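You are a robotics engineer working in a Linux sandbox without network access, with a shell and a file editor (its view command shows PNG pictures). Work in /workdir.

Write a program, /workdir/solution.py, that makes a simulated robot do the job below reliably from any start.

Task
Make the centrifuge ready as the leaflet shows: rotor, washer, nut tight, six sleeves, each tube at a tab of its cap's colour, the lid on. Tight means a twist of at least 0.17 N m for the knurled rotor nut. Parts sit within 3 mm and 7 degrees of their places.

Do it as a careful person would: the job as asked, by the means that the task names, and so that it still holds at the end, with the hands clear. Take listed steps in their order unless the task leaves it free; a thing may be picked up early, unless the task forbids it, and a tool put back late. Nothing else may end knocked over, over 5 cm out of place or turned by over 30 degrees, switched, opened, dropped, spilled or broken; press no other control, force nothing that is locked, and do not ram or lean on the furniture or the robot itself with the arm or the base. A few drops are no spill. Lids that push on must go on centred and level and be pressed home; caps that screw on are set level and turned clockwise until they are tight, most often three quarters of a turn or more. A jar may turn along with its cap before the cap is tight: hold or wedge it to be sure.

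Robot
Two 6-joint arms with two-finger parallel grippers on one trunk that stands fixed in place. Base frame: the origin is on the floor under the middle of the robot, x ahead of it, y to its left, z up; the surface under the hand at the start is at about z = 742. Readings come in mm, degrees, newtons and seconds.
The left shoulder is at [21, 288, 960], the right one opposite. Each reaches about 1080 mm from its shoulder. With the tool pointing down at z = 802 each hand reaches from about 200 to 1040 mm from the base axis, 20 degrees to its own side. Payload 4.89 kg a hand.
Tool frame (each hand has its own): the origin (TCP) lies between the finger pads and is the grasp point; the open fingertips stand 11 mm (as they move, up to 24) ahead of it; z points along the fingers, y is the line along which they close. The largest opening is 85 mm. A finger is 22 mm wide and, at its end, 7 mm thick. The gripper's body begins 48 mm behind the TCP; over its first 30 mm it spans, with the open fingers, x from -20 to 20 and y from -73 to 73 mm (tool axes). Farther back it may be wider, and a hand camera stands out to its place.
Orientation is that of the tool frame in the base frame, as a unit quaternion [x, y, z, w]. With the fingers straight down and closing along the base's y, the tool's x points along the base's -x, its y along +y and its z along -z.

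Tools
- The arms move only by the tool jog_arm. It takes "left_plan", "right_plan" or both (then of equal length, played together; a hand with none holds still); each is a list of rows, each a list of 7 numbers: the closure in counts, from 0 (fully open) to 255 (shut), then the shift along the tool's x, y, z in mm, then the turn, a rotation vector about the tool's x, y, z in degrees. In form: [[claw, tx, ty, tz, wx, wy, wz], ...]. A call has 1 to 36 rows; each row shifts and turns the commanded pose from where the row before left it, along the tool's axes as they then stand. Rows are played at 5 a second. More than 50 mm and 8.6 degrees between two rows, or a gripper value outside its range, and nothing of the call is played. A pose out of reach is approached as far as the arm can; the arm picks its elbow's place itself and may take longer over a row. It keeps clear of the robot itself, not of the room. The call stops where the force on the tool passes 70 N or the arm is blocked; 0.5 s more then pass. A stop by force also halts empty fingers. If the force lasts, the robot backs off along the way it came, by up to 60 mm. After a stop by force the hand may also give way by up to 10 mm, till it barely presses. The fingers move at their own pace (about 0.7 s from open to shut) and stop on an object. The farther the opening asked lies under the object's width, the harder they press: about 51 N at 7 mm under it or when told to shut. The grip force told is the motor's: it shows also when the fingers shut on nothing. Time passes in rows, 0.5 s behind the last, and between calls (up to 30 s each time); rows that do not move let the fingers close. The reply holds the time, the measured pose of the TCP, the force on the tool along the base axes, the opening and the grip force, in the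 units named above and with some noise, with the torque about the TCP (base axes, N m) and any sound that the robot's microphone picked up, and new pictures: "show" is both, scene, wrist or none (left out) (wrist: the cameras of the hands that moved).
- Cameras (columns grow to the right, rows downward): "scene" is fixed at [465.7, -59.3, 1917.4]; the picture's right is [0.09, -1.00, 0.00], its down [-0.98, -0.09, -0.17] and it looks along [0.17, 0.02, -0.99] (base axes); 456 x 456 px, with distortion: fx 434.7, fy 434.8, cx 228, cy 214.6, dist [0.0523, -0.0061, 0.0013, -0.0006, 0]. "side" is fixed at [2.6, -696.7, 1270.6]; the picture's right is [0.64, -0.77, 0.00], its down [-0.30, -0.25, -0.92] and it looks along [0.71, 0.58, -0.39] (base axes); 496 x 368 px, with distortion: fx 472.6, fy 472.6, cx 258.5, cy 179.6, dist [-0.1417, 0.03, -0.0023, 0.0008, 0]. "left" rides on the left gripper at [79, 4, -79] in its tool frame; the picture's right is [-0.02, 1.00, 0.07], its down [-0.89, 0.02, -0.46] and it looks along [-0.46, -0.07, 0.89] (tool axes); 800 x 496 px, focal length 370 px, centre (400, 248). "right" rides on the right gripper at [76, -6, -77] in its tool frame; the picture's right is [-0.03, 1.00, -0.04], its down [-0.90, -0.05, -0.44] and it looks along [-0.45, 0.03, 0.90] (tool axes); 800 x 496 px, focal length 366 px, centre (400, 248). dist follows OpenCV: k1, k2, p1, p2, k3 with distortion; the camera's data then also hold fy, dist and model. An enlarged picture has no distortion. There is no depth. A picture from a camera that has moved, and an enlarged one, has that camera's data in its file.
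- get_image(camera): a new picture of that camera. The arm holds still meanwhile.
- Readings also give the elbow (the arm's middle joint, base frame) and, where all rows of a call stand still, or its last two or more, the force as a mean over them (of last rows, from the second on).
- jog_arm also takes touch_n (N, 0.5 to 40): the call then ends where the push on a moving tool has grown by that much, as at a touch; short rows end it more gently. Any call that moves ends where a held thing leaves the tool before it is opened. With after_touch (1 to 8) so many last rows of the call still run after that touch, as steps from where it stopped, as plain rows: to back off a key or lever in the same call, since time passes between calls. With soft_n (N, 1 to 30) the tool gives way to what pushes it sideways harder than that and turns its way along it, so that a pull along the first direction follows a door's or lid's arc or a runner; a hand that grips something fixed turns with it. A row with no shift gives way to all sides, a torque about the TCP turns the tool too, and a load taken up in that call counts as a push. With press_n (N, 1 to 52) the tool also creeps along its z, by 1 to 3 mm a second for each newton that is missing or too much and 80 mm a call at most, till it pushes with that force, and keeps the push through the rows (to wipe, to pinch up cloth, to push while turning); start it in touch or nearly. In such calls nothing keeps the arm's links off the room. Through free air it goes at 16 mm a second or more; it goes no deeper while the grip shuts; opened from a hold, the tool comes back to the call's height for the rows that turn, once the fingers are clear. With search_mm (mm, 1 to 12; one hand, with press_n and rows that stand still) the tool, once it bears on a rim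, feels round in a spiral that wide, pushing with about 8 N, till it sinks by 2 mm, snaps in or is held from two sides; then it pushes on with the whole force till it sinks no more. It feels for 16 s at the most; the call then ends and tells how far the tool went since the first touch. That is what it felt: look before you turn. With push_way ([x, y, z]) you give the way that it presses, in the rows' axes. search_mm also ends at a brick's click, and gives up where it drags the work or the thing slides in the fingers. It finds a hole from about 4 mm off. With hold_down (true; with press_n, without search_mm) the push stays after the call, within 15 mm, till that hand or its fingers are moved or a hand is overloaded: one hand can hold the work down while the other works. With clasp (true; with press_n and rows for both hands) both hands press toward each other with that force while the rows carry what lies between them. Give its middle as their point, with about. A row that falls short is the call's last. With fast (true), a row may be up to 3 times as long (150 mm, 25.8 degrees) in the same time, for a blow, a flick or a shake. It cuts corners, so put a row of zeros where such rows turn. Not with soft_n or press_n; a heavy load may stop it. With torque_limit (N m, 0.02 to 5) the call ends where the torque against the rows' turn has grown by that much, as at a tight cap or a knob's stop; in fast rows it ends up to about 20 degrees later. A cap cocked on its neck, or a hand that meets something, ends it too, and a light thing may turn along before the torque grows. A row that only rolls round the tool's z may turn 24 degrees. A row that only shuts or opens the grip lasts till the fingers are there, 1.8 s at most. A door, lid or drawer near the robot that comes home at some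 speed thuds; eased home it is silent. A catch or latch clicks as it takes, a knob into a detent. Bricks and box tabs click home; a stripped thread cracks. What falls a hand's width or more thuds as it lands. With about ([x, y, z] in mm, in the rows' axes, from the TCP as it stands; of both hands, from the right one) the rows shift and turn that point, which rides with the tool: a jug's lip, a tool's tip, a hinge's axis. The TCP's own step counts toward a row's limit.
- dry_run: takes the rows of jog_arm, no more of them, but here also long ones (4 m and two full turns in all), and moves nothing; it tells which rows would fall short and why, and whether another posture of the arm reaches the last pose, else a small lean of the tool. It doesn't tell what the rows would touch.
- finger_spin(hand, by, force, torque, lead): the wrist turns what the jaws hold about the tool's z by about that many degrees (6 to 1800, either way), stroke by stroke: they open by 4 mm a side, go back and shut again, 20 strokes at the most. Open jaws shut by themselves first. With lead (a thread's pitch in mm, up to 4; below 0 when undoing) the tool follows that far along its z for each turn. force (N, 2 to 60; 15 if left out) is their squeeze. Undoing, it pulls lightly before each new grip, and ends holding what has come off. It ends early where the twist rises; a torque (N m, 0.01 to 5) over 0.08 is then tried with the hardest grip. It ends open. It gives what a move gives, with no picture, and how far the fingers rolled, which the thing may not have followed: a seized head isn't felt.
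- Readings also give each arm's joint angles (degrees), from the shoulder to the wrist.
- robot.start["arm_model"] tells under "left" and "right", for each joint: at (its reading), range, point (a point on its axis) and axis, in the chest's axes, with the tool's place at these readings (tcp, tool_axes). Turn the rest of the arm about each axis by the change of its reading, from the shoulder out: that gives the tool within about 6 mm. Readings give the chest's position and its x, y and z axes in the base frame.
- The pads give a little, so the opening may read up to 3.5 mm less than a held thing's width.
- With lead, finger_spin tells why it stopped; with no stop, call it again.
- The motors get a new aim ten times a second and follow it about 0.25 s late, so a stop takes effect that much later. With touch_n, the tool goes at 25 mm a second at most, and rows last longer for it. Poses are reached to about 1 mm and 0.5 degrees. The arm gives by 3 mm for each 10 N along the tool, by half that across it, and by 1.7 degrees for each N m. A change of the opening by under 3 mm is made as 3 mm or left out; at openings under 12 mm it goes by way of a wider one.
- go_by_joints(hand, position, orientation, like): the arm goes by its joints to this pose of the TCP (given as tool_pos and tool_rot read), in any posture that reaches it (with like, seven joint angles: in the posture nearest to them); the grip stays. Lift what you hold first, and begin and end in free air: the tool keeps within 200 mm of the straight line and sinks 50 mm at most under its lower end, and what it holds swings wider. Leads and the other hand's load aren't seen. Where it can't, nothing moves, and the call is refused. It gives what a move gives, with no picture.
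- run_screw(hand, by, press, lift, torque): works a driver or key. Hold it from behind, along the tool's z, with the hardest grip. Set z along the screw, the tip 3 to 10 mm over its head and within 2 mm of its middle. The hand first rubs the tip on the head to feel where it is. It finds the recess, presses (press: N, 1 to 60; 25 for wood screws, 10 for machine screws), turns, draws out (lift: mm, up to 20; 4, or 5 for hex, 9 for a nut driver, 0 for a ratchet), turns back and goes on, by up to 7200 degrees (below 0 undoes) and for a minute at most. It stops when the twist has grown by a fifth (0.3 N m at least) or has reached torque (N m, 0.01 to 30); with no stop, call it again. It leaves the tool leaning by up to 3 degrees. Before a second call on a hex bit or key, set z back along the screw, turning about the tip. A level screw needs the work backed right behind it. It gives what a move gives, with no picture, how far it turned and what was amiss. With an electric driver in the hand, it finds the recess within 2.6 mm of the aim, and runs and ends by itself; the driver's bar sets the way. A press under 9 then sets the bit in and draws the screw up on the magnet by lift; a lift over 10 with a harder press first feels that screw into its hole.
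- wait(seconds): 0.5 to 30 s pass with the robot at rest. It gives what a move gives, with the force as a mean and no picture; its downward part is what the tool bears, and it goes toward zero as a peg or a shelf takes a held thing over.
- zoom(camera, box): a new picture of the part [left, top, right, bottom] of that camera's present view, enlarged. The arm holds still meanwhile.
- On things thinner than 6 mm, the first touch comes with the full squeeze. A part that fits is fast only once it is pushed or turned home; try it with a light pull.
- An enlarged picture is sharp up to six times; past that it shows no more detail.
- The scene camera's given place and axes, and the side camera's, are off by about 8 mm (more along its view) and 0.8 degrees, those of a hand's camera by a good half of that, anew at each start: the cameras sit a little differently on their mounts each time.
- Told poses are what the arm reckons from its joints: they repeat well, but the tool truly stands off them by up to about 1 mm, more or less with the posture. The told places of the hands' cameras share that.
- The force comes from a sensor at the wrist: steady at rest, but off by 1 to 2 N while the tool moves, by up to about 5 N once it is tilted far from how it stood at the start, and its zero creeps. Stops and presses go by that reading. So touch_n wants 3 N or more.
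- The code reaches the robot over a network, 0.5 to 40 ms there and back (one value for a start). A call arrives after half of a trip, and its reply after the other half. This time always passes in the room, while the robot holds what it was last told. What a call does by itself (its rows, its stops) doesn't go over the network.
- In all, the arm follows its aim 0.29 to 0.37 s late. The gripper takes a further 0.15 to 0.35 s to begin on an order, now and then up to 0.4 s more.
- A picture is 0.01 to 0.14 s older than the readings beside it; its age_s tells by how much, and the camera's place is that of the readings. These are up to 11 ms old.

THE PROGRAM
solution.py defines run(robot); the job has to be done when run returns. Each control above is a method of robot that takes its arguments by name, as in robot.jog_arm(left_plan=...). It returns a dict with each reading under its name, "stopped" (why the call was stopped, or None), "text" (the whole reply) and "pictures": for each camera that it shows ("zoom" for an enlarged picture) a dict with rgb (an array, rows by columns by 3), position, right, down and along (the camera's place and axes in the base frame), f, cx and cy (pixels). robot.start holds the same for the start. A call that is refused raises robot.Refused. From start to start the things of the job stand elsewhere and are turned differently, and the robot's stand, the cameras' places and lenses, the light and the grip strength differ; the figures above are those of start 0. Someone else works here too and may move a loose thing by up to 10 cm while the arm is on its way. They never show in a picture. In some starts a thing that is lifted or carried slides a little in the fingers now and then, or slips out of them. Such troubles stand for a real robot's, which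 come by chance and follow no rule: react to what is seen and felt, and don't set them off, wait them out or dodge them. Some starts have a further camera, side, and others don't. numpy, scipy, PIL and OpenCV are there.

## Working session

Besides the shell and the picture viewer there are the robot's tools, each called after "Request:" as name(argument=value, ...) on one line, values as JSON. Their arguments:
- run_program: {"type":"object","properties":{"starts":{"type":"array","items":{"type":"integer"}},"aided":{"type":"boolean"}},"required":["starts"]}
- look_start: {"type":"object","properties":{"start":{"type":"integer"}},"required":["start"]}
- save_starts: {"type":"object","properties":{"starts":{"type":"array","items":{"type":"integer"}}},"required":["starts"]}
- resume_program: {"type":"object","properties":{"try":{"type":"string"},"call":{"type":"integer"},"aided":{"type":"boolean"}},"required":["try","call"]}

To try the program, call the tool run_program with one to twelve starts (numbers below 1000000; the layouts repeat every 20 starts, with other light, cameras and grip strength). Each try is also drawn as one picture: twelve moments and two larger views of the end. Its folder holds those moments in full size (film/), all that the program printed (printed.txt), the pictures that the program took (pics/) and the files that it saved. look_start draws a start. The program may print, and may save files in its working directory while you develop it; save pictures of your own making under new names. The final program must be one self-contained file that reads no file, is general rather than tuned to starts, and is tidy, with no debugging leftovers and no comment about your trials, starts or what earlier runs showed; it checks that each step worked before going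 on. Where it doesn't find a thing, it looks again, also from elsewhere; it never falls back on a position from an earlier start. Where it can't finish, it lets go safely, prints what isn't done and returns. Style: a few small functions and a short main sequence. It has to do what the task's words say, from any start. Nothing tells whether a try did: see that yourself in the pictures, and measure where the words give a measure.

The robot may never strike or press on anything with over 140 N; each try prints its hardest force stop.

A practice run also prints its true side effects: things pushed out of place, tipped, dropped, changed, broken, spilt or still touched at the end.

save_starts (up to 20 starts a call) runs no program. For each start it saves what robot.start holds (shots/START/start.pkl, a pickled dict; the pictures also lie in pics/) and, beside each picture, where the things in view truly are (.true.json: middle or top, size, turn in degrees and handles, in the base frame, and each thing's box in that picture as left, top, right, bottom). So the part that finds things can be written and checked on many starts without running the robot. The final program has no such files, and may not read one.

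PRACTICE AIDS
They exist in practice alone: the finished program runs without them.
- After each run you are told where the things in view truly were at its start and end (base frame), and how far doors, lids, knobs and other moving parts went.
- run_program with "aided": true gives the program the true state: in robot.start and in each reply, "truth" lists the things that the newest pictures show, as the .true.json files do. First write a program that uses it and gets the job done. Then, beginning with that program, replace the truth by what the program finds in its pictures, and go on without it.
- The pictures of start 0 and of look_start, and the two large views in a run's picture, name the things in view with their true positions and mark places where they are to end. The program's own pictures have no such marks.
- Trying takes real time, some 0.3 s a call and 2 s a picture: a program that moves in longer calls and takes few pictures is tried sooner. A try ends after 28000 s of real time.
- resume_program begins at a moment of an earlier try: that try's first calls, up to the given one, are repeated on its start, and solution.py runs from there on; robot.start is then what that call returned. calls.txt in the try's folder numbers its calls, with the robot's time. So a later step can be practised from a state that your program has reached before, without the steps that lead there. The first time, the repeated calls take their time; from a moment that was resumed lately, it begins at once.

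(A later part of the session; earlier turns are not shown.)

```bash
cd /workdir && ls && cat dev/build.sh && wc -l src/*.py && cat src/1_geometry.py src/2_shapes.py
```

```text
dev
keep
pics
runs
shots
solution.py
src
start0
tab.py
#!/bin/bash
cd /workdir; cat src/*.py > solution.py; [ "$1" = final ] || cat dev/tail.py >> solution.py; python -m pyflakes solution.py 2>/dev/null; python -c "import solution" && wc -l solution.py; rm -rf __pycache__
   75 src/1_geometry.py
  128 src/2_shapes.py
  265 src/3_vision.py
  153 src/4_hand.py
  171 src/5_bench.py
  173 src/6_handling.py
  137 src/7_job.py
 1102 total
"""Makes the benchtop centrifuge ready: rotor, washer, nut, sleeves, tubes, lid.

Lengths are in mm and angles in degrees. A pose is a 4 x 4 matrix in the base
frame. A part's own frame has its origin in the middle of its top, with z up.
"""
from dataclasses import dataclass
from functools import cached_property
from itertools import product

import cv2
import numpy as np
from numpy.linalg import inv, norm
from scipy.optimize import least_squares
from scipy.spatial.transform import Rotation


class Trouble(Exception):
    """A step could not be done."""


# ---------------------------------------------------------------- geometry

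def pose(position=(0, 0, 0), rotation=(0, 0, 0)):
    """The pose with this position and this rotation vector."""
    matrix = np.eye(4)
    matrix[:3, :3] = cv2.Rodrigues(np.radians(np.asarray(rotation, float)))[0]
    matrix[:3, 3] = position
    return matrix


def spin(angle):
    return pose(rotation=(0, 0, angle))


def raised(frame, height):
    return pose((0, 0, height)) @ frame


def apply(frame, points):
    return np.asarray(points, float) @ frame[:3, :3].T + frame[:3, 3]


def change(start, end):
    """The shift and the rotation vector, in start's own axes, that lead to end."""
    step = inv(start) @ end
    return np.r_[step[:3, 3], Rotation.from_matrix(step[:3, :3]).as_rotvec(degrees=True)]


def changed(frame, step):
    return frame @ pose(step[:3], step[3:])


def heading(vector):
    return np.degrees(np.arctan2(vector[1], vector[0]))


def lean_of(frame):
    """The angle between a frame's z axis and the vertical, up or down."""
    return np.degrees(np.arccos(min(1, abs(frame[2, 2]))))


def apart(one, other):
    """The level distance between two poses."""
    return norm(one[:2, 3] - other[:2, 3])


def polar(radius, angle):
    return radius * np.cos(np.radians(angle)), radius * np.sin(np.radians(angle))


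def pointing(position, yaw=0, tilt=0):
    """A tool pose with the fingers down; tilt leans them away from the camera."""
    return pose(position, (0, 0, yaw)) @ pose(rotation=(0, 180 - tilt, 0))


# ------------------------------------------------------------------ shapes

@dataclass(frozen=True)
class Shape:
    """What a part looks like, in its own frame."""
    name: str
    circles: tuple = ()      # sharp round edges: (x, y, radius, z)
    drums: tuple = ()        # solid cylinders: (x, y, radius, top, bottom)
    lines: tuple = ()        # straight edges: (start, end, outward normals)
    marks: tuple = ()        # to find it by: (x, y, a radius or a colour) ...
    mark_z: float = 0        # ... all at this height
    pixel: float = 1         # the resolution that suits the marks
    yaws: tuple = (0,)       # the turns in which it looks different

    @property
    def span(self):
        """The radius within which its marks lie."""
        return max(np.hypot(x, y) + (8 if isinstance(m, str) else m) for x, y, m in self.marks)

    def outline(self, eye):
        """Points on the edges that show from eye, and the edges' directions."""
        points, ways = [], []
        for x, y, radius, z in self.circles:
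            angles = np.linspace(0, 360, int(10 * radius ** .5), endpoint=False)
            flat = np.stack([*polar(1, angles), 0 * angles], 1)
            points.append((x, y, z) + radius * flat)
            ways.append(np.cross((0, 0, 1), flat))
        straight = [(a, b) for a, b, normals in self.lines
                    if max(np.dot(normals, eye - a)) > 0]
        for x, y, radius, top, bottom in self.drums:
            level = eye[:2] - (x, y)
            if norm(level) > 1.5 * radius:
                spread = np.degrees(np.arccos(radius / norm(level)))
                for angle in heading(level) - spread, heading(level) + spread:
                    side = np.add((x, y), polar(radius, angle))
                    straight.append(((*side, top), (*side, bottom)))
        for a, b in straight:
            way = np.subtract(b, a)
            shares = np.linspace(.15, .85, int(np.clip(norm(way) / 2, 2, 10)))
            points.append(a + shares[:, None] * way)
            ways.append(np.tile(way / norm(way), (len(shares), 1)))
        points, ways = np.concatenate(points), np.concatenate(ways)
        shown = ~self.hides(points, eye)
        return points[shown], ways[shown]

    def hides(self, points, eye):
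        """Which of these points lie behind a drum as seen from eye."""
        ray = eye - points
        hidden = np.zeros(len(points), bool)
        for x, y, radius, top, bottom in self.drums:
            ends = (np.array([[top - .3], [bottom + .3]]) - points[:, 2]) / ray[:, 2]
            first, last = ends.min(0).clip(0, 1), ends.max(0).clip(0, 1)
            start, way = points[:, :2] - (x, y), ray[:, :2]
            nearest = np.clip(-(start * way).sum(1) / (way * way).sum(1), first, last)
            miss = norm(start + nearest[:, None] * way, axis=1)
            hidden |= (last > first) & (miss < radius - .1)
        return hidden


@dataclass(frozen=True)
class Part(Shape):
    """A shape that is to be carried."""
    width: float = 0         # between the fingers
    length: float = 0
    bite: float = 0          # how far the fingers reach below its top
    stands: float = 0        # its top's height over the bench while it waits
    enters: float = 0        # how far it sinks from first touch to its seat
    slack: float = 2         # how far short of its seat it may be let go
    play: float = 2.6        # how far beside its seat it may be seen to sit
    turns: tuple = tuple(range(0, 360, 15))     # the turns in which it fits


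def box_edges(x, y, top, bottom):
    """The edges of an upright box that stands on something."""
    corners = [(x, y), (-x, y), (-x, -y), (x, -y)]
    faces = [(0, 1, 0), (-1, 0, 0), (0, -1, 0), (1, 0, 0)]
    edges = []
    for k in range(4):
        a, b = corners[k - 1], corners[k]
        edges += [((*a, top), (*b, top), (faces[k - 1], (0, 0, 1))),
                  ((*a, bottom), (*b, bottom), (faces[k - 1],)),
                  ((*b, top), (*b, bottom), (faces[k - 1], faces[k]))]
    return tuple(edges)


HUES = {'red': 4, 'brass': 37, 'yellow': 47, 'blue': 214, 'purple': 276}
TABS = ('red', 'yellow', 'purple') * 2
RINGS = tuple(polar(50, 60 * k) for k in range(6))

# The centrifuge's frame has its origin at the spindle's tip and x along the key.
KEY = (5.85, 3.88, -19.8, -48)           # half length, half width, top, bottom
BOWL = Part('centrifuge', circles=((0, 0, 120.6, -25.25), (0, 0, 135.8, -15.75)),
            marks=((0, 0, 120.6),), mark_z=-25.25, pixel=2.5, stands=152)
SPINDLE = Shape('spindle', circles=((0, 0, 3, 0), (0, 0, 9.8, -48.4)),
                drums=((0, 0, 4, -2, -13), (0, 0, 3.5, -13, -19)),
                lines=box_edges(*KEY))
ROTOR = Part('rotor', circles=tuple((*ring, r, -18) for ring in RINGS for r in (14.65, 11.1)),
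             drums=((0, 0, 15, 0, -18),),
             marks=tuple((*ring, r) for ring in RINGS for r in (14.65, 10.7))
             + tuple((*polar(69.7, 60 * k), tab) for k, tab in enumerate(TABS)),
             mark_z=-18, pixel=1.5, yaws=tuple(range(0, 180, 3)),
             width=30, length=30, bite=15, stands=34, enters=48, turns=(0, 180))
WASHER = Part('washer', circles=((0, 0, 13.93, 0), (0, 0, 13.93, -5), (0, 0, 4.3, 0)),
              drums=((0, 0, 14, 0, -5),),
              marks=((0, 0, 14), (0, 0, 4.3), (9, 0, 'brass'), (-9, 0, 'brass')),
              width=28, length=5, bite=8, stands=17, enters=18, slack=7)
NUT = Part('nut', circles=((0, 0, 15.05, 0), (0, 0, 16.05, -15)),
           drums=((0, 0, 16.2, -1.5, -14.5),),
           marks=((0, 0, 16.3), (8, 0, 'blue'), (-8, 0, 'blue')),
           width=33, length=20, bite=8.5, stands=24.2, enters=5.5)
SLEEVE = Part('sleeve',
              circles=((0, 0, 11.8, 0), (0, 0, 8.23, 0), (0, 0, 12.48, -14), (0, 0, 9.3, -63.6)),
              drums=((0, 0, 12.48, -.7, -14), (0, 0, 9.42, -14, -64.5)),
              marks=((0, 0, 12), (0, 0, 8.2)),
              width=25, length=68, bite=11.5, stands=72, enters=54, slack=4)
TUBES = {colour: Part(colour + ' tube',
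                      circles=((0, 0, 7.75, -.3), (0, 0, 7.8, -17.4), (0, 0, 5.6, -86)),
                      drums=((0, 0, 7.85, -1, -17.4), (0, 0, 6.35, -17.4, -82)),
                      marks=((0, 0, 7.8), (0, 0, colour)),
                      width=16, length=88, bite=15, stands=92, enters=58, slack=4)
         for colour in TABS}
LID = Part('lid', circles=((0, 0, 128.4, -56.1), (0, 0, 124.05, -80),
                           (0, 0, 16.8, -3.3), (0, 0, 16.85, -21.4)),
           drums=((0, 0, 16.9, -3, -19),), marks=((0, 0, 128.4),), mark_z=-56.1, pixel=2.5,
           width=34, length=84, bite=18, stands=84, enters=10, play=1.9)
LOOSE = (ROTOR, WASHER, NUT, SLEEVE, *TUBES.values(), LID)
```

```bash
cd /workdir && cat src/3_vision.py src/4_hand.py
```

```text
# ------------------------------------------------------------------ vision

STANDING = np.array([2, 2, 2, .5, .5, 3])        # how far a part may be off its sighting


def sample(image, pixels, method=cv2.INTER_LINEAR):
    """The image's values at a 2-D array of pixel positions."""
    return cv2.remap(image, pixels.astype(np.float32), None, method,
                     borderMode=cv2.BORDER_REPLICATE)


def edge_field(image):
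    """Per pixel, cos and sin of twice the edge's angle, faded out in mere grain."""
    dx, dy = (cv2.Sobel(image, cv2.CV_32F, *order, scale=.125) for order in ((1, 0), (0, 1)))
    power = (dx * dx + dy * dy).sum(2)
    field = np.dstack([(dx * dx - dy * dy).sum(2), (2 * dx * dy).sum(2)])
    return field / (power + 4 * np.median(power) + .02)[..., None]


class View:
    """One picture of a hand's camera."""

    def __init__(self, picture, hand):
        self.rgb, self.f = picture['rgb'], picture['f']
        self.centre = np.array([picture['cx'], picture['cy']]) - .5
        self.told = np.eye(4)
        self.told[:3] = np.transpose([picture[k] for k in ('right', 'down', 'along', 'position')])
        self.hand, self.tool, self.gap = hand, hand.pose, hand.gap

    @property
    def camera(self):
        return self.told @ self.hand.mount

    @cached_property
    def smooth(self):
        return cv2.GaussianBlur(np.sqrt(self.rgb.astype(np.float32) + 4), (0, 0), .8)

    @cached_property
    def field(self):
        return edge_field(self.smooth)

    @cached_property
    def hsv(self):
        """Hue, saturation and value, with the colour cast taken out."""
        rgb = cv2.GaussianBlur(self.rgb.astype(np.float32) + 1, (0, 0), 1)
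        grey = (rgb.min(2) > .65 * rgb.max(2)) & (rgb.max(2) < 240)
        cast = rgb[grey].sum(0) + 1
        return cv2.cvtColor(rgb * (cast.mean() / cast), cv2.COLOR_RGB2HSV)

    def likeness(self, colour):
        """Per pixel, from 0 to 1, how well it has that colour."""
        hue, saturation, value = cv2.split(self.hsv)
        off = abs((hue - HUES[colour] + 180) % 360 - 180)
        return (np.clip((24 - off) / 10, 0, 1) * np.clip((saturation - .15) / .2, 0, 1)
                * np.clip(value * saturation / 25, 0, 1))

    def project(self, points, camera=None):
        local = apply(inv(self.camera if camera is None else camera), points)
        return self.centre + self.f * local[..., :2] / np.maximum(local[..., 2:], 1)

    @cached_property
    def free(self):
        """1 where neither the fingers nor the picture's border are in the way."""
        mask = np.zeros(self.rgb.shape[:2], np.uint8)
        mask[3:-3, 3:-3] = 1
        inner = self.gap / 2 + .5
        for side in -1, 1:
            for half, spans in ((12.5, ((FINGERTIP + 1, 0, 10), (-20, 0, 14))),
                                (16, ((-16, 2, 26), (-45, -12, 73 - inner), (-70, -inner, 70)))):
                corners = [(x, side * (inner + y), z) for x in (-half, half)
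                           for z, *across in spans for y in across]
                pixels = self.project(apply(self.tool, corners))
                cv2.fillConvexPoly(mask, cv2.convexHull(pixels.astype(np.int32)), 0)
        return mask

    def shows(self, point):
        return sample(self.free, self.project([[point]]), cv2.INTER_NEAREST).all()

    def cover(self, shape, frame):
        """Leaves a known thing's part of the picture out of further searches."""
        angles = np.arange(0, 360, 15)
        rim = np.stack([*polar(shape.span, angles), 0 * angles + shape.mark_z], 1)
        cv2.fillConvexPoly(self.free, self.project(apply(frame, rim)).astype(np.int32), 0)

    def outline(self, shape, frame):
        """The shape's edge points that show here, their pixels and their normals."""
        points, ways = shape.outline(apply(inv(frame), self.camera[:3, 3]))
        pixels = self.project(apply(frame, points))
        along = self.project(apply(frame, points + .01 * ways)) - pixels
        normals = along[:, ::-1] * (1, -1) / (norm(along, axis=1, keepdims=True) + 1e-12)
        shown = sample(self.free, pixels[None], cv2.INTER_NEAREST)[0] > 0
        return points[shown], pixels[shown], normals[shown]

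    def snap(self, pixels, normals, reach):
        """The likeliest edge along each normal, and how far it can be trusted."""
        steps = np.linspace(-reach, reach, 41)
        line = pixels[:, None] + steps[:, None] * normals[:, None]
        ahead, behind = (sample(self.smooth, line + half * normals[:, None], cv2.INTER_CUBIC)
                         for half in (.6, -.6))
        slope = norm(ahead - behind, axis=2)
        trust = agreement(sample(self.field, line), normals[:, None]).clip(0)
        peak = (slope >= np.roll(slope, 1, 1)) & (slope > np.roll(slope, -1, 1))
        peak[:, [0, -1]] = False
        best = (peak * trust * slope ** .5 * np.exp(-(steps / reach) ** 2)).argmax(1).clip(1)
        rows = np.arange(len(best))
        a, b, c = (slope[rows, best + k] for k in (-1, 0, 1))
        between = np.clip((a - c) / np.minimum(a - 2 * b + c, -1e-6) / 2, -1, 1)
        offset = steps[best] + between * (steps[1] - steps[0])
        return pixels + offset[:, None] * normals, (peak * trust)[rows, best]


def agreement(field, normals):
    """From -1 to 1, how well the edges in an edge field have these normals."""
    x, y = normals[..., 0], normals[..., 1]
    return field[..., 0] * (x * x - y * y) + field[..., 1] * 2 * x * y


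def support(shape, frame, views):
    """From 0 to 1, how well the pictures show the shape in that pose."""
    scores = [np.zeros(4)]
    for view in views:
        _, pixels, normals = view.outline(shape, frame)
        if len(pixels):
            scores.append(agreement(sample(view.field, pixels[None])[0], normals))
    return np.concatenate(scores).mean()


def misses(frame, matches):
    """How many pixels the edge points of a posed shape lie off their matches."""
    return np.concatenate([((view.project(apply(frame, points)) - pixels) * normals).sum(1)
                           for view, points, pixels, normals in matches])


def fit(shape, guess, views, doubt, reach=2.5):
    """The pose near guess in which the shape's edges match those in the pictures.

    doubt tells how far the guess may be off along and about its own three axes.
    """
    def posed(state):
        return changed(guess, state * doubt)

    state = np.zeros(6)
    for narrowing in 1, 1, .7, .5, .35, .25, .2:
        matches, trusts, widths = [], [], []
        for view in views:
            points, pixels, normals = view.outline(shape, posed(state))
            if len(points):
                scale = view.f / norm(view.camera[:3, 3] - guess[:3, 3])
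                width = max(2, narrowing * reach * scale)
                pixels, trust = view.snap(pixels, normals, width)
                matches.append((view, points, pixels, normals))
                trusts += list(trust / (.7 + .1 * scale) ** 2)
                widths += [width] * len(points)
        if not matches:
            break
        miss = misses(posed(state), matches)
        slopes = np.array([misses(posed(state + .01 * e), matches) - miss for e in np.eye(6)]) / .01
        for share in 1, .5, .3:
            weighted = slopes * trusts / (1 + (miss / widths / share) ** 2) ** 2
            step = -np.linalg.solve(weighted @ slopes.T + np.eye(6), weighted @ miss + state)
            state, miss = state + step, miss + step @ slopes
    return posed(state)


def best_fit(shape, guesses, views, doubt, reach=2.5):
    """The best of the fits that begin at these guesses, and its support."""
    frames = [fit(shape, guess, views, doubt, reach) for guess in guesses]
    return max(((frame, support(shape, frame, views)) for frame in frames),
               key=lambda result: result[1], default=(None, 0))


def correct_mount(hand, shape, sightings):
    """Corrects the camera's seat on the hand so that all sightings of one thing agree.

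    Returns the thing's pose and the pixels by which they still differ.
    """
    matches = [(view, *view.outline(shape, frame)) for view, frame in sightings]

    def errors(x):
        hand.mount = pose(x[:3], x[3:6])
        frame = changed(sightings[0][1], x[6:])
        return np.r_[misses(frame, matches) / 10, x / (4, 4, 5, .5, .5, .5, 20, 20, 20, 1, 1, 5)]

    result = least_squares(errors, np.zeros(12), loss='soft_l1', f_scale=.1)
    left = 10 * np.std(errors(result.x)[:-12])
    return changed(sightings[0][1], result.x[6:]), left


def key_twist(frame, views):
    """The angle by which the level edges of the spindle's key are turned against the frame."""
    angles = []
    for view, side, z in product(views, range(4), KEY[2:]):
        face = frame @ spin(90 * side)
        depth, half = KEY[side % 2], KEY[1 - side % 2] - 1
        if apply(inv(face), view.camera[:3, 3])[0] > 20:
            x, y = np.meshgrid(depth + np.arange(-.8, .8, .1), np.arange(-half, half, .1))
            patch = sample(view.smooth, view.project(apply(face, np.dstack([x, y, 0 * x + z]))))
            angles.append(heading(edge_field(patch)[1:-1, 1:-1].sum((0, 1))) / 2)
    return np.median(angles)


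def mark_map(view, mark, pixels, field, pixel):
    """For each point of a plan view, how well a mark (a colour or a circle) lies there."""
    if isinstance(mark, str):
        return cv2.GaussianBlur(sample(view.likeness(mark), pixels), (0, 0), 2.5 / pixel)
    size = int(mark / pixel) + 3
    y, x = np.mgrid[-size:size + 1, -size:size + 1]
    ring = np.exp(-(np.hypot(x, y) - mark / pixel) ** 2)
    kernel = ring / ring.sum() * np.exp(2j * np.arctan2(y, x))
    return (cv2.filter2D(field[..., 0], -1, kernel.real)
            + cv2.filter2D(field[..., 1], -1, kernel.imag))


def candidates(shape, view, centre, half, count):
    """Poses within half of centre where the shape may stand upright, likeliest first."""
    steps = np.arange(-half, half + 1e-6, shape.pixel)
    pad = int(shape.span / shape.pixel) + 3
    across = np.arange(-pad, len(steps) + pad) * shape.pixel - half
    x, y = np.meshgrid(across, across)
    pixels = view.project(np.dstack([x, y, 0 * x + shape.mark_z]) + centre)
    free = sample(view.free, pixels, cv2.INTER_NEAREST)
    field = edge_field(sample(view.smooth, pixels)) * free[..., None]
    maps = {m: mark_map(view, m, pixels, field, shape.pixel) for m in {m for *_, m in shape.marks}}
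    scores = []
    for yaw in shape.yaws:
        kinds = {}
        for x, y, mark in shape.marks:
            left, top = pad + np.rint(apply(spin(yaw), (x, y, 0))[:2] / shape.pixel).astype(int)
            part = maps[mark][top:top + len(steps), left:left + len(steps)]
            kinds.setdefault(isinstance(mark, str), []).append(part)
        scores.append(np.prod([sum(parts) / len(parts) for parts in kinds.values()], 0))
    score, turn = np.max(scores, 0), np.argmax(scores, 0)
    found = []
    while len(found) < count and score.max() > .15:
        row, column = np.unravel_index(score.argmax(), score.shape)
        found.append(pose(np.add(centre, (steps[column], steps[row], 0)),
                          (0, 0, shape.yaws[turn[row, column]])))
        cv2.circle(score, (int(column), int(row)), 12, 0, -1)
    return found


def sightings(shape, view, centre, half, count=1):
    """Poses within half of centre in which the picture shows the shape upright, best first."""
    found = []
    for guess in candidates(shape, view, centre, half, count):
        frame, score = best_fit(shape, [guess], [view], shape.pixel * STANDING, 2.5 * shape.pixel)
        if score > (.5 if shape is LID else .35):
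            found.append((score, frame))
    best = max((score for score, _ in found), default=0)
    return [frame for score, frame in sorted(found, key=lambda f: -f[0]) if score > .7 * best]


def washer_pose(sighting, views):
    """The washer's pose, on its rails or fallen off them, with room for fingers along y."""
    sight = sighting[:3, 3] - views[0].camera[:3, 3]
    guesses = [pose(sight / norm(sight) * depth) @ sighting @ pose(rotation=(*lean, 0))
               for depth in (0, 4, 8, 12) for lean in product((-14, 0, 14), repeat=2)]
    frame, _ = best_fit(WASHER, guesses, views[1:], (2, 2, 3, 6, 6, 0), 2)
    radii, angles = np.meshgrid(np.arange(17, 28, .5), np.arange(0, 360, 2))
    around = apply(frame, np.dstack([*polar(radii, angles), 0 * radii - 3]))
    grey = sample(views[0].smooth, views[0].project(around)).mean(2)
    clutter = (grey - np.median(grey)) ** 2
    return frame @ spin(heading(np.sum(polar(clutter, 2 * angles), (1, 2))) / 2)


# ------------------------------------------------------------------- hands

FINGERTIP = 23.5             # how far the nearly shut fingers stand ahead of the TCP
WIDEST = 85.3


class Hand:
    """One arm with its gripper and its camera."""

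    def __init__(self, robot, side):
        self.robot, self.side = robot, side
        self.sign = 1 if side == 'left' else -1
        self.shoulder = np.add(robot.start['chest position'],
                               robot.start['arm_model'][side]['point'][0])
        self.claw, self.mount, self.calibrated = 0, np.eye(4), False
        self.note(robot.start)
        self.aim = self.pose             # the commanded pose
        self.held = None                 # the pose of the part last taken, in the tool frame
        self.first_view = View(robot.start['pictures'][side], self)

    def call(self, control, **arguments):
        try:
            return getattr(self.robot, control)(**arguments)
        except self.robot.Refused as refusal:
            raise Trouble(refusal) from refusal

    def note(self, reply):
        """Takes in a reply's readings; returns why the call stopped, if it did."""
        turn = Rotation.from_quat(reply[self.side + '_tool_rot']).as_rotvec(degrees=True)
        self.pose = pose(reply[self.side + '_tool_pos'], turn)
        self.gap = reply[self.side + '_finger_gap']
        self.force = np.array(reply[self.side + '_wrist_force'])
        self.torque = np.array(reply[self.side + '_wrist_torque'])
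        return reply['stopped']

    @property
    def lens(self):
        """The camera's pose in the tool frame."""
        return inv(self.first_view.tool) @ self.first_view.camera

    def placing(self, frame):
        """The tool pose that brings the held part into that pose."""
        return frame @ inv(self.held)

    def holds(self, part):
        return -4.5 < self.gap - part.width < 2

    def bearing(self, point):
        """The direction in which the arm stretches when its wrist is over that point."""
        way = (point - self.shoulder)[:2]
        return heading(way) + self.sign * np.degrees(np.arcsin(134 / max(norm(way), 134)))

    def posture(self, tool):
        """From shoulder to wrist: the arm's stretch, and the last joint's angle."""
        wrist = apply(tool, (0, 0, -242))
        sideways = np.array([*polar(1, self.bearing(wrist) + 90), 0])
        link = np.cross(tool[:3, 2], sideways)
        link /= norm(link)
        arm = wrist - 100 * link - self.shoulder
        return norm(np.cross(arm, sideways)), -heading(-link @ tool[:3, :3])

    def overreach(self, tool):
        """By how much a pose passes the limits that keep the joints well off their ends."""
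        stretch, roll = self.posture(tool)
        return max(0, 200 - stretch, stretch - 803, abs(roll) - 168)

    def play(self, frames, **options):
        """Goes through these poses, one to a row; returns why it stopped, if it did."""
        for first in range(0, len(frames), 36):
            plan = []
            for frame in frames[first:first + 36]:
                row = change(self.aim, frame).round(1)
                self.aim = changed(self.aim, row)
                plan.append([self.claw, *row.tolist()])
            stopped = self.note(self.call('jog_arm', **{self.side + '_plan': plan}, **options))
            if stopped:
                self.aim = self.pose
                return stopped
        return None

    def path(self, goals, step):
        """The poses, row by row, that lead straight through the goals and rest at the last."""
        frames = [self.aim]
        for goal in goals:
            start = frames[-1]
            roll = self.posture(goal)[1] - self.posture(start)[1]
            swing = change(start, goal @ spin(-roll))[3:]
            shift = (goal - start)[:3, 3]
            count = np.ceil(max(norm(shift) / step, norm(swing + (0, 0, roll)) / 8) - 1e-6)
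            frames += [pose(t * shift) @ start @ pose(rotation=t * swing) @ spin(t * roll)
                       for t in np.arange(1, count + 1) / count]
        return frames[1:] + frames[-1:]

    def move(self, *goals, step=45):
        """Goes through free air, as far as the arm can; tells whether it has arrived."""
        stopped = self.play(self.path(goals, step))
        drift = change(self.aim, self.pose)
        self.aim = changed(self.aim, drift * (1 if norm(drift) > 1.5 else .25))
        return not stopped and norm(drift) < 4

    def go(self, *goals, step=45):
        if not self.move(*goals, step=step):
            raise Trouble(f'the {self.side} hand was stopped on its way')

    def descend(self, goal, force):
        """Goes straight down toward the goal; tells whether it met that force on the way."""
        touched = self.play(self.path([goal], 4), touch_n=force)
        if touched:
            self.aim = raised(goal, self.pose[2, 3] - goal[2, 3])
        return touched

    def set_opening(self, opening):
        """The fingers go to this opening with the next rows."""
        self.claw = int(np.clip(round(255 * (1 - opening / WIDEST)), 0, 255))

    def grip(self, opening):
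        self.set_opening(opening)
        self.play([self.aim])

    def look(self, points=None, margin=0):
        """A new picture, enlarged to these points and a margin round them if that helps."""
        size = np.array(self.first_view.rgb.shape[1::-1])
        if points is not None:
            around = margin * np.r_[np.eye(3), -np.eye(3)]
            cloud = (np.reshape(points, (-1, 1, 3)) + around).reshape(-1, 3)
            pixels = self.first_view.project(cloud, self.pose @ self.lens)
            half = size / 2 * max(*np.ptp(pixels, axis=0) / size, .25)
            if half[0] < .4 * size[0]:
                middle = np.clip((pixels.min(0) + pixels.max(0)) / 2, half, size - half)
                box = [int(edge) for edge in (*(middle - half), *(middle + half))]
                return View(self.call('zoom', camera=self.side, box=box)['pictures']['zoom'], self)
        return View(self.call('get_image', camera=self.side)['pictures'][self.side], self)

    def viewpoint(self, point, distance, roll=0, tilt=0):
        """A tool pose from which the point shows at that distance, clear of the fingers."""
        sight = self.lens[:3, 3] + distance * np.array([-.33, 0, .944])
        for extra in range(0, 60, 4):
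            tool = pointing(point, self.bearing(point), tilt + extra) @ spin(roll) @ pose(-sight)
            if not self.overreach(tool):
                return tool
        raise Trouble('the place cannot be seen from within reach')

    def hull(self, opening):
        """Points on the outside of the fingers, the gripper and the camera (tool frame)."""
        inner = opening / 2
        corners = [(11, inner, FINGERTIP), (11, inner + 8, FINGERTIP), (11, inner + 11, 5),
                   (11, inner + 14, -15), (18, min(inner + 38, 73), -38), (20, 73, -55),
                   (32, 32, -80), (42, 42, -150)]
        body = [(x * i, y * j, z) for x, y, z in corners for i in (-1, 0, 1) for j in (-1, 1)]
        camera = [(x, y, z) for x in (-22, 0, 22) for y in (-22, 0, 22) for z in (2, -28)]
        return np.r_[body, apply(self.lens, camera)]
```

```bash
cd /workdir && cat src/5_bench.py src/6_handling.py
```

```text
# --------------------------------------------------------------- the bench

BENCH_HEIGHT = 742           # roughly; the cameras tell it exactly
SPOTS = [(x, y) for x in (740, 560, 400, 880) for y in (-300, -100, -500, 100, 330, 520)]
ROTOR_SEAT = pose((0, 0, -18))


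class Bench:
    """What is known about the work place, and the ways to learn more."""

    def __init__(self, robot):
        self.left, self.right = Hand(robot, 'left'), Hand(robot, 'right')
        self.hand = None                 # the hand at work
        self.height = BENCH_HEIGHT
        self.machine = None              # the centrifuge's pose
        self.fitted = []                 # (part, seat) of what has been put in
        self.loose = []                  # (part, pose) of what was seen waiting
        self.last_find = pose((*SPOTS[0], 0))

    @property
    def assembly(self):
        """The centrifuge's shape with the parts put in so far."""
        circles, drums = list(BOWL.circles), []
        for part, seat in self.fitted:
            x, y, z = seat[:3, 3]
            drums += [(x, y, r, z + top, z + bottom) for _, _, r, top, bottom in part.drums]
            circles += [(a, b, r, z + c) for a, b, r, c in part.circles if part is ROTOR]
        return Shape(BOWL.name, circles, drums)

    def lifted(self, tool, load=0):
        """The tool pose, raised till it and a load of that length clear everything."""
        return raised(tool, max(0, self.height + BOWL.stands + 38 + load - tool[2, 3]))

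    def travel(self, goal, load=0):
        """Takes the working hand up, across and down to the goal."""
        self.hand.go(self.lifted(self.hand.pose, load), self.lifted(goal, load), goal)

    def park(self, hand):
        hand.move(self.lifted(hand.pose), pointing((430, 520 * hand.sign, self.height + 330)))

    def work_with(self, hand):
        self.park(self.left if hand is self.right else self.right)
        self.hand = hand

    def look_from(self, point, distance, roll=0, tilt=0, margin=None):
        self.travel(self.hand.viewpoint(np.asarray(point, float), distance, roll, tilt))
        return self.hand.look(point, margin) if margin else self.hand.look()

    def waiting(self, part, view, spot, half):
        """Sightings of such parts on the bench, within half of the spot."""
        view.cover(BOWL, self.machine)
        found = sightings(part, view, (*spot, self.height + part.stands), half,
                          9 if part is SLEEVE else 3)
        return [frame for frame in found if apart(frame, self.machine) > 150]

    def overview(self, spot):
        """Notes every loose part that stands round a spot of the bench."""
        view = self.look_from((*spot, self.height + 40), 380)
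        for part in LOOSE:
            for frame in self.waiting(part, view, spot, 300):
                if view.shows(frame[:3, 3]):
                    self.forget(frame)
                    self.loose.append((part, frame))
                    view.cover(part, frame)

    def forget(self, place):
        self.loose = [(part, frame) for part, frame in self.loose if apart(frame, place) > 15]

    def spots(self):
        """The spots that the working hand can look over, nearest to the last find first."""
        mine = [spot for spot in SPOTS if norm(spot - self.hand.shoulder[:2]) < 920]
        return sorted(mine, key=lambda spot: norm(spot - self.last_find[:2, 3]))

    def lead(self, part):
        """Where one such part was last seen; looks over the bench if there is none."""
        for spot in [None] + self.spots():
            if spot:
                self.hand.set_opening(WIDEST)
                self.overview(spot)
            for other, frame in self.loose:
                if other is part:
                    self.last_find = frame
                    self.forget(frame)
                    return frame
        raise Trouble(f'no {part.name} is to be seen')

    def search(self, shape):
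        """Looks over the bench for one large thing."""
        self.hand.set_opening(WIDEST)
        for spot in self.spots():
            centre = *spot, self.height + shape.stands
            for frame in sightings(shape, self.look_from(centre, 380), centre, 300, 3):
                self.last_find = frame
                return frame
        raise Trouble(f'no {shape.name} is to be seen')

    def calibrate(self, rotor):
        """Finds how the working hand's camera sits by seeing the rotor from all sides."""
        self.hand.set_opening(WIDEST)
        seen = []
        for distance, roll, tilt in ((330, 0, 22), (250, 110, 0), (250, 0, -22),
                                     (250, -110, 0), (250, 0, 0)):
            view = self.look_from(rotor[:3, 3], distance, roll, tilt, 90)
            guesses = candidates(ROTOR, view, rotor[:3, 3], 30, 1)
            sighting, score = best_fit(ROTOR, guesses, [view], (6, 6, 10, 2, 2, 3), 4)
            if score > .5:
                seen.append((view, sighting))
        if len(seen) >= 4:
            rotor, error = correct_mount(self.hand, ROTOR, seen)
            if error < 1:
                self.hand.calibrated = True
                return rotor
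        self.hand.mount = np.eye(4)
        raise Trouble('the camera could not be calibrated')

    def locate_machine(self):
        """Finds the centrifuge and how it is turned: by the rotor, else by the spindle's key."""
        rough = self.search(BOWL)
        if self.fitted:
            view = self.look_from(rough[:3, 3], 220)
            guesses = [guess @ inv(ROTOR_SEAT) @ spin(turn) for turn in ROTOR.turns
                       for guess in candidates(ROTOR, view, (rough @ ROTOR_SEAT)[:3, 3], 20, 1)]
            guesses = [guess for guess in guesses if guess[:, 0] @ self.machine[:, 0] > 0]
            frame, score = best_fit(self.assembly, guesses, [view], (2, 2, 2, 0, 0, 3))
        else:
            wide, close = [], []
            for roll in -60, 0, 60:
                wide.append(self.look_from(apply(rough, (0, 0, -25)), 220, roll, 5))
                close.append(self.hand.look(apply(rough, (0, 0, -25)), 30))
            bowl = fit(BOWL, rough, wide, (3, 3, 3, .3, .3, 0), 4)
            turns = [pose(bowl[:3, 3], (0, 0, yaw)) for yaw in range(0, 180, 12)]
            key, score = best_fit(SPINDLE, turns, close, (.4, .4, .4, 0, 0, 8), 1.2)
            frame = key @ spin(key_twist(key, close))
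            score = min(score, *(support(BOWL, bowl, [view]) for view in wide))
        if score < .4:
            raise Trouble('the centrifuge cannot be made out')
        self.machine, self.height = frame, frame[2, 3] - BOWL.stands

    def check_machine(self, view):
        """Brings the centrifuge's pose up to date; tells whether the picture shows it there."""
        frame, score = best_fit(self.assembly, [self.machine], [view], (1, 1, .5, 0, 0, 1.5))
        if score > .33:
            self.machine = frame
        return score > .33

    def find_machine_again(self):
        if not self.check_machine(self.look_from(self.machine[:3, 3], 220)):
            self.last_find = self.machine
            self.locate_machine()

    def clearance(self, points):
        """The least distance from these points to anything known on the bench."""
        x, y, z = points.T
        solids = [(frame, 0, 15) for part, frame in self.loose if part is not LID]
        solids.append((raised(self.machine, -15), 120, 143))
        solids.append((raised(self.machine, -50), 120, 158))
        solids += [(self.machine @ pose((cx, cy, top)), 0, radius)
                   for cx, cy, radius, top, _ in self.assembly.drums if top > -20]
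        gaps = [z - self.height]
        for frame, inner, outer in solids:
            level = np.hypot(x - frame[0, 3], y - frame[1, 3])
            gaps.append(np.max([inner - level, level - outer, z - frame[2, 3]], 0))
        return np.min(gaps)

    def awkwardness(self, tool, part):
        """What speaks against having the tool there round a part: reach, roll and room."""
        excess = max(map(self.hand.overreach, (tool, self.lifted(tool, part.length))))
        room = self.clearance(apply(tool, self.hand.hull(part.width + 10)))
        return 200 * excess + abs(self.hand.posture(tool)[1]) / 10 + 10 * max(0, 5 - room)


# ---------------------------------------------------------------- handling

SLIDES = [pose((x, 0, z + 18), (0, swing, twist)) @ pose((0, 0, -18))
          for x, z, swing, twist in np.random.default_rng(0).normal(0, (3, 4, 6, 5), (80, 4))]
NUDGES = [pose()] * 2 + [pose((*polar(.6 + .3 * k, 144 * k), 0), (0, 0, 1.5 * (-1) ** k))
                         for k in range(5)]


def grips(part, tilt):
    """Tool poses round a part, in the part's frame."""
    cosine, sine = polar(1, tilt)
    pivot = (0, 0, 13 * cosine + 11 * abs(sine) - part.bite)
    yaws = (0, 180) if part is WASHER else range(0, 360, 15)
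    return [pointing(pivot, yaw, tilt) @ pose((0, 0, 13 - FINGERTIP)) for yaw in yaws]


def easiest_turn(bench, part, seat, grip):
    """The awkwardness of seating a part in this grip, and the seat as best turned for it."""
    seats = [seat @ spin(turn) for turn in part.turns]
    costs = [bench.awkwardness(bench.machine @ turned @ grip, part) for turned in seats]
    return min(costs), seats[np.argmin(costs)]


def choose_grip(bench, part, frame, seat):
    """The grip that serves best both where the part waits and where it is to go."""
    least, chosen = 1000, None
    for tilt in range(0, 33, 4):
        for grip in grips(part, tilt):
            cost = tilt + bench.awkwardness(frame @ grip, part)
            if cost < least:
                cost += easiest_turn(bench, part, seat, grip)[0]
            if cost < least:
                least, chosen = cost, grip
    if chosen is None:
        raise Trouble(f'the {part.name} is out of reach')
    return chosen


def close_up(hand, part, frame):
    return hand.look(apply(frame, [(0, 0, 0), (0, 0, -part.length)]), part.span + 18)


def approach(bench, part, seat):
    """Brings the open hand over one such part and returns its pose, seen from two heights."""
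    hand, frame = bench.hand, bench.lead(part)
    hand.set_opening(part.width + 10)
    for _ in range(5):
        tool = frame @ choose_grip(bench, part, frame, seat)
        bench.travel(bench.lifted(raised(tool, 80)))
        views = [close_up(hand, part, frame)]
        found = (sightings(part, views[0], frame[:3, 3], 10)
                 or bench.waiting(part, hand.look(), frame[:2, 3], 110))
        if not found:
            break
        before, frame = frame, found[0]
        bench.forget(frame)
        if apart(before, frame) < 8:
            hand.go(raised(tool, 45))
            views.append(close_up(hand, part, frame))
            frame = (washer_pose(frame, views) if part is WASHER
                     else best_fit(part, [before, frame], views, (2, 2, 4, 1, 1, 3), 2)[0])
            if support(part, frame, views[1:]) > .35:
                return frame
    raise Trouble(f'the {part.name} is not where it was seen')


def pick(bench, part, frame, seat):
    """Takes the part and draws it up gently."""
    hand, tool = bench.hand, frame @ choose_grip(bench, part, frame, seat)
    hand.go(raised(tool, 45), raised(tool, part.bite + 3))
    if hand.descend(tool, 8):
        if hand.pose[2, 3] - tool[2, 3] > 4:
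            raise Trouble(f'the fingers do not get round the {part.name}')
        hand.go(raised(hand.pose, 2))
    hand.grip(0)
    if not hand.holds(part):
        raise Trouble(f'the fingers missed the {part.name}')
    hand.held = inv(hand.pose) @ frame
    hand.go(raised(hand.pose, part.length / 2 + 15), step=10)


def in_hand(hand, part, views):
    """The held part's pose in the tool frame, where it may have slid or swung since."""
    doubt = np.array([.7, .7, 1, 1, 1, 2])
    frame, score = best_fit(part, [hand.pose @ hand.held], views, doubt, 1.5)
    guesses = [hand.pose @ slide @ hand.held for slide in SLIDES]
    slid, slid_score = best_fit(part, guesses, views[-1:], 2 * doubt, 2)
    if slid_score > support(part, frame, views[-1:]) + .12:
        frame, score = best_fit(part, [slid], views, doubt, 1.5)
    if score < .3:
        raise Trouble(f'the {part.name} cannot be made out in the fingers')
    return inv(hand.pose) @ frame


def line_up(bench, part, seat):
    """Carries the part over its seat and takes a new look at both."""
    hand = bench.hand
    bench.travel(bench.lifted(hand.placing(bench.machine @ seat), part.length), part.length)
    views = [hand.look()]
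    if not bench.check_machine(views[0]):
        raise Trouble('the centrifuge is not where it was')
    if part not in (ROTOR, LID):
        views.append(close_up(hand, part, hand.pose @ hand.held))
    hand.held = in_hand(hand, part, views)


def lower(bench, part, frame):
    """Lowers the part toward that pose till it bears; tells whether it has got there."""
    hand, goal = bench.hand, bench.hand.placing(frame)
    bench.travel(raised(goal, part.enters + 4), part.length)
    hand.descend(raised(goal, -2), 12 if part in (ROTOR, LID) else 5)
    if not hand.holds(part):
        raise Trouble(f'the {part.name} has slipped out')
    return hand.pose[2, 3] - goal[2, 3] < part.slack


def insert(bench, part, seat):
    """Seats the held part, trying a little aside where it catches."""
    seat = easiest_turn(bench, part, seat, inv(bench.hand.held))[1]
    for nudge in NUDGES:
        line_up(bench, part, seat)
        if lower(bench, part, bench.machine @ seat @ nudge):
            return
    raise Trouble(f'the {part.name} does not go in')


def let_go(bench, part):
    bench.hand.grip(part.width + 9)
    bench.hand.move(bench.lifted(bench.hand.pose, 130 if part is LID else 20))


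def sits(part, frame, goal):
    return apart(frame, goal) < part.play and abs(frame - goal)[2, 3] < 2.8 and lean_of(frame) < 5


def check_seated(bench, part, seat):
    """Makes sure that the part shows in its seat, from where the hand is or from elsewhere."""
    goal = bench.machine @ seat
    for roll in None, -60, 60:
        if roll:
            bench.travel(bench.hand.viewpoint(goal[:3, 3], 210, roll))
        view = bench.hand.look(goal[:3, 3], part.span + 25)
        frame, score = best_fit(part, [goal], [view], (1, 1, 2, 1, 1, 3), 1.5)
        if score > .35 and sits(part, frame, goal):
            return
    raise Trouble(f'the {part.name} is not in its seat')


def carry(bench, part, frame, seat):
    """Takes the part to its seat; if that fails, sets it down and notes where to look."""
    hand = bench.hand
    try:
        pick(bench, part, frame, seat)
        insert(bench, part, seat)
        let_go(bench, part)
        check_seated(bench, part, seat)
    except Trouble:
        if hand.holds(part):
            lower(bench, part, frame)
        let_go(bench, part)
        nearer = min(frame, bench.machine @ seat, key=lambda place: apart(place, hand.pose))
        bench.loose.insert(0, (part, nearer))
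        raise


def put_in(bench, part, seat):
    """Finds one such part and seats it in the centrifuge."""
    frame = approach(bench, part, seat)
    if not sits(part, frame, bench.machine @ seat):
        carry(bench, part, frame, seat)
    bench.fitted.append((part, seat))
```

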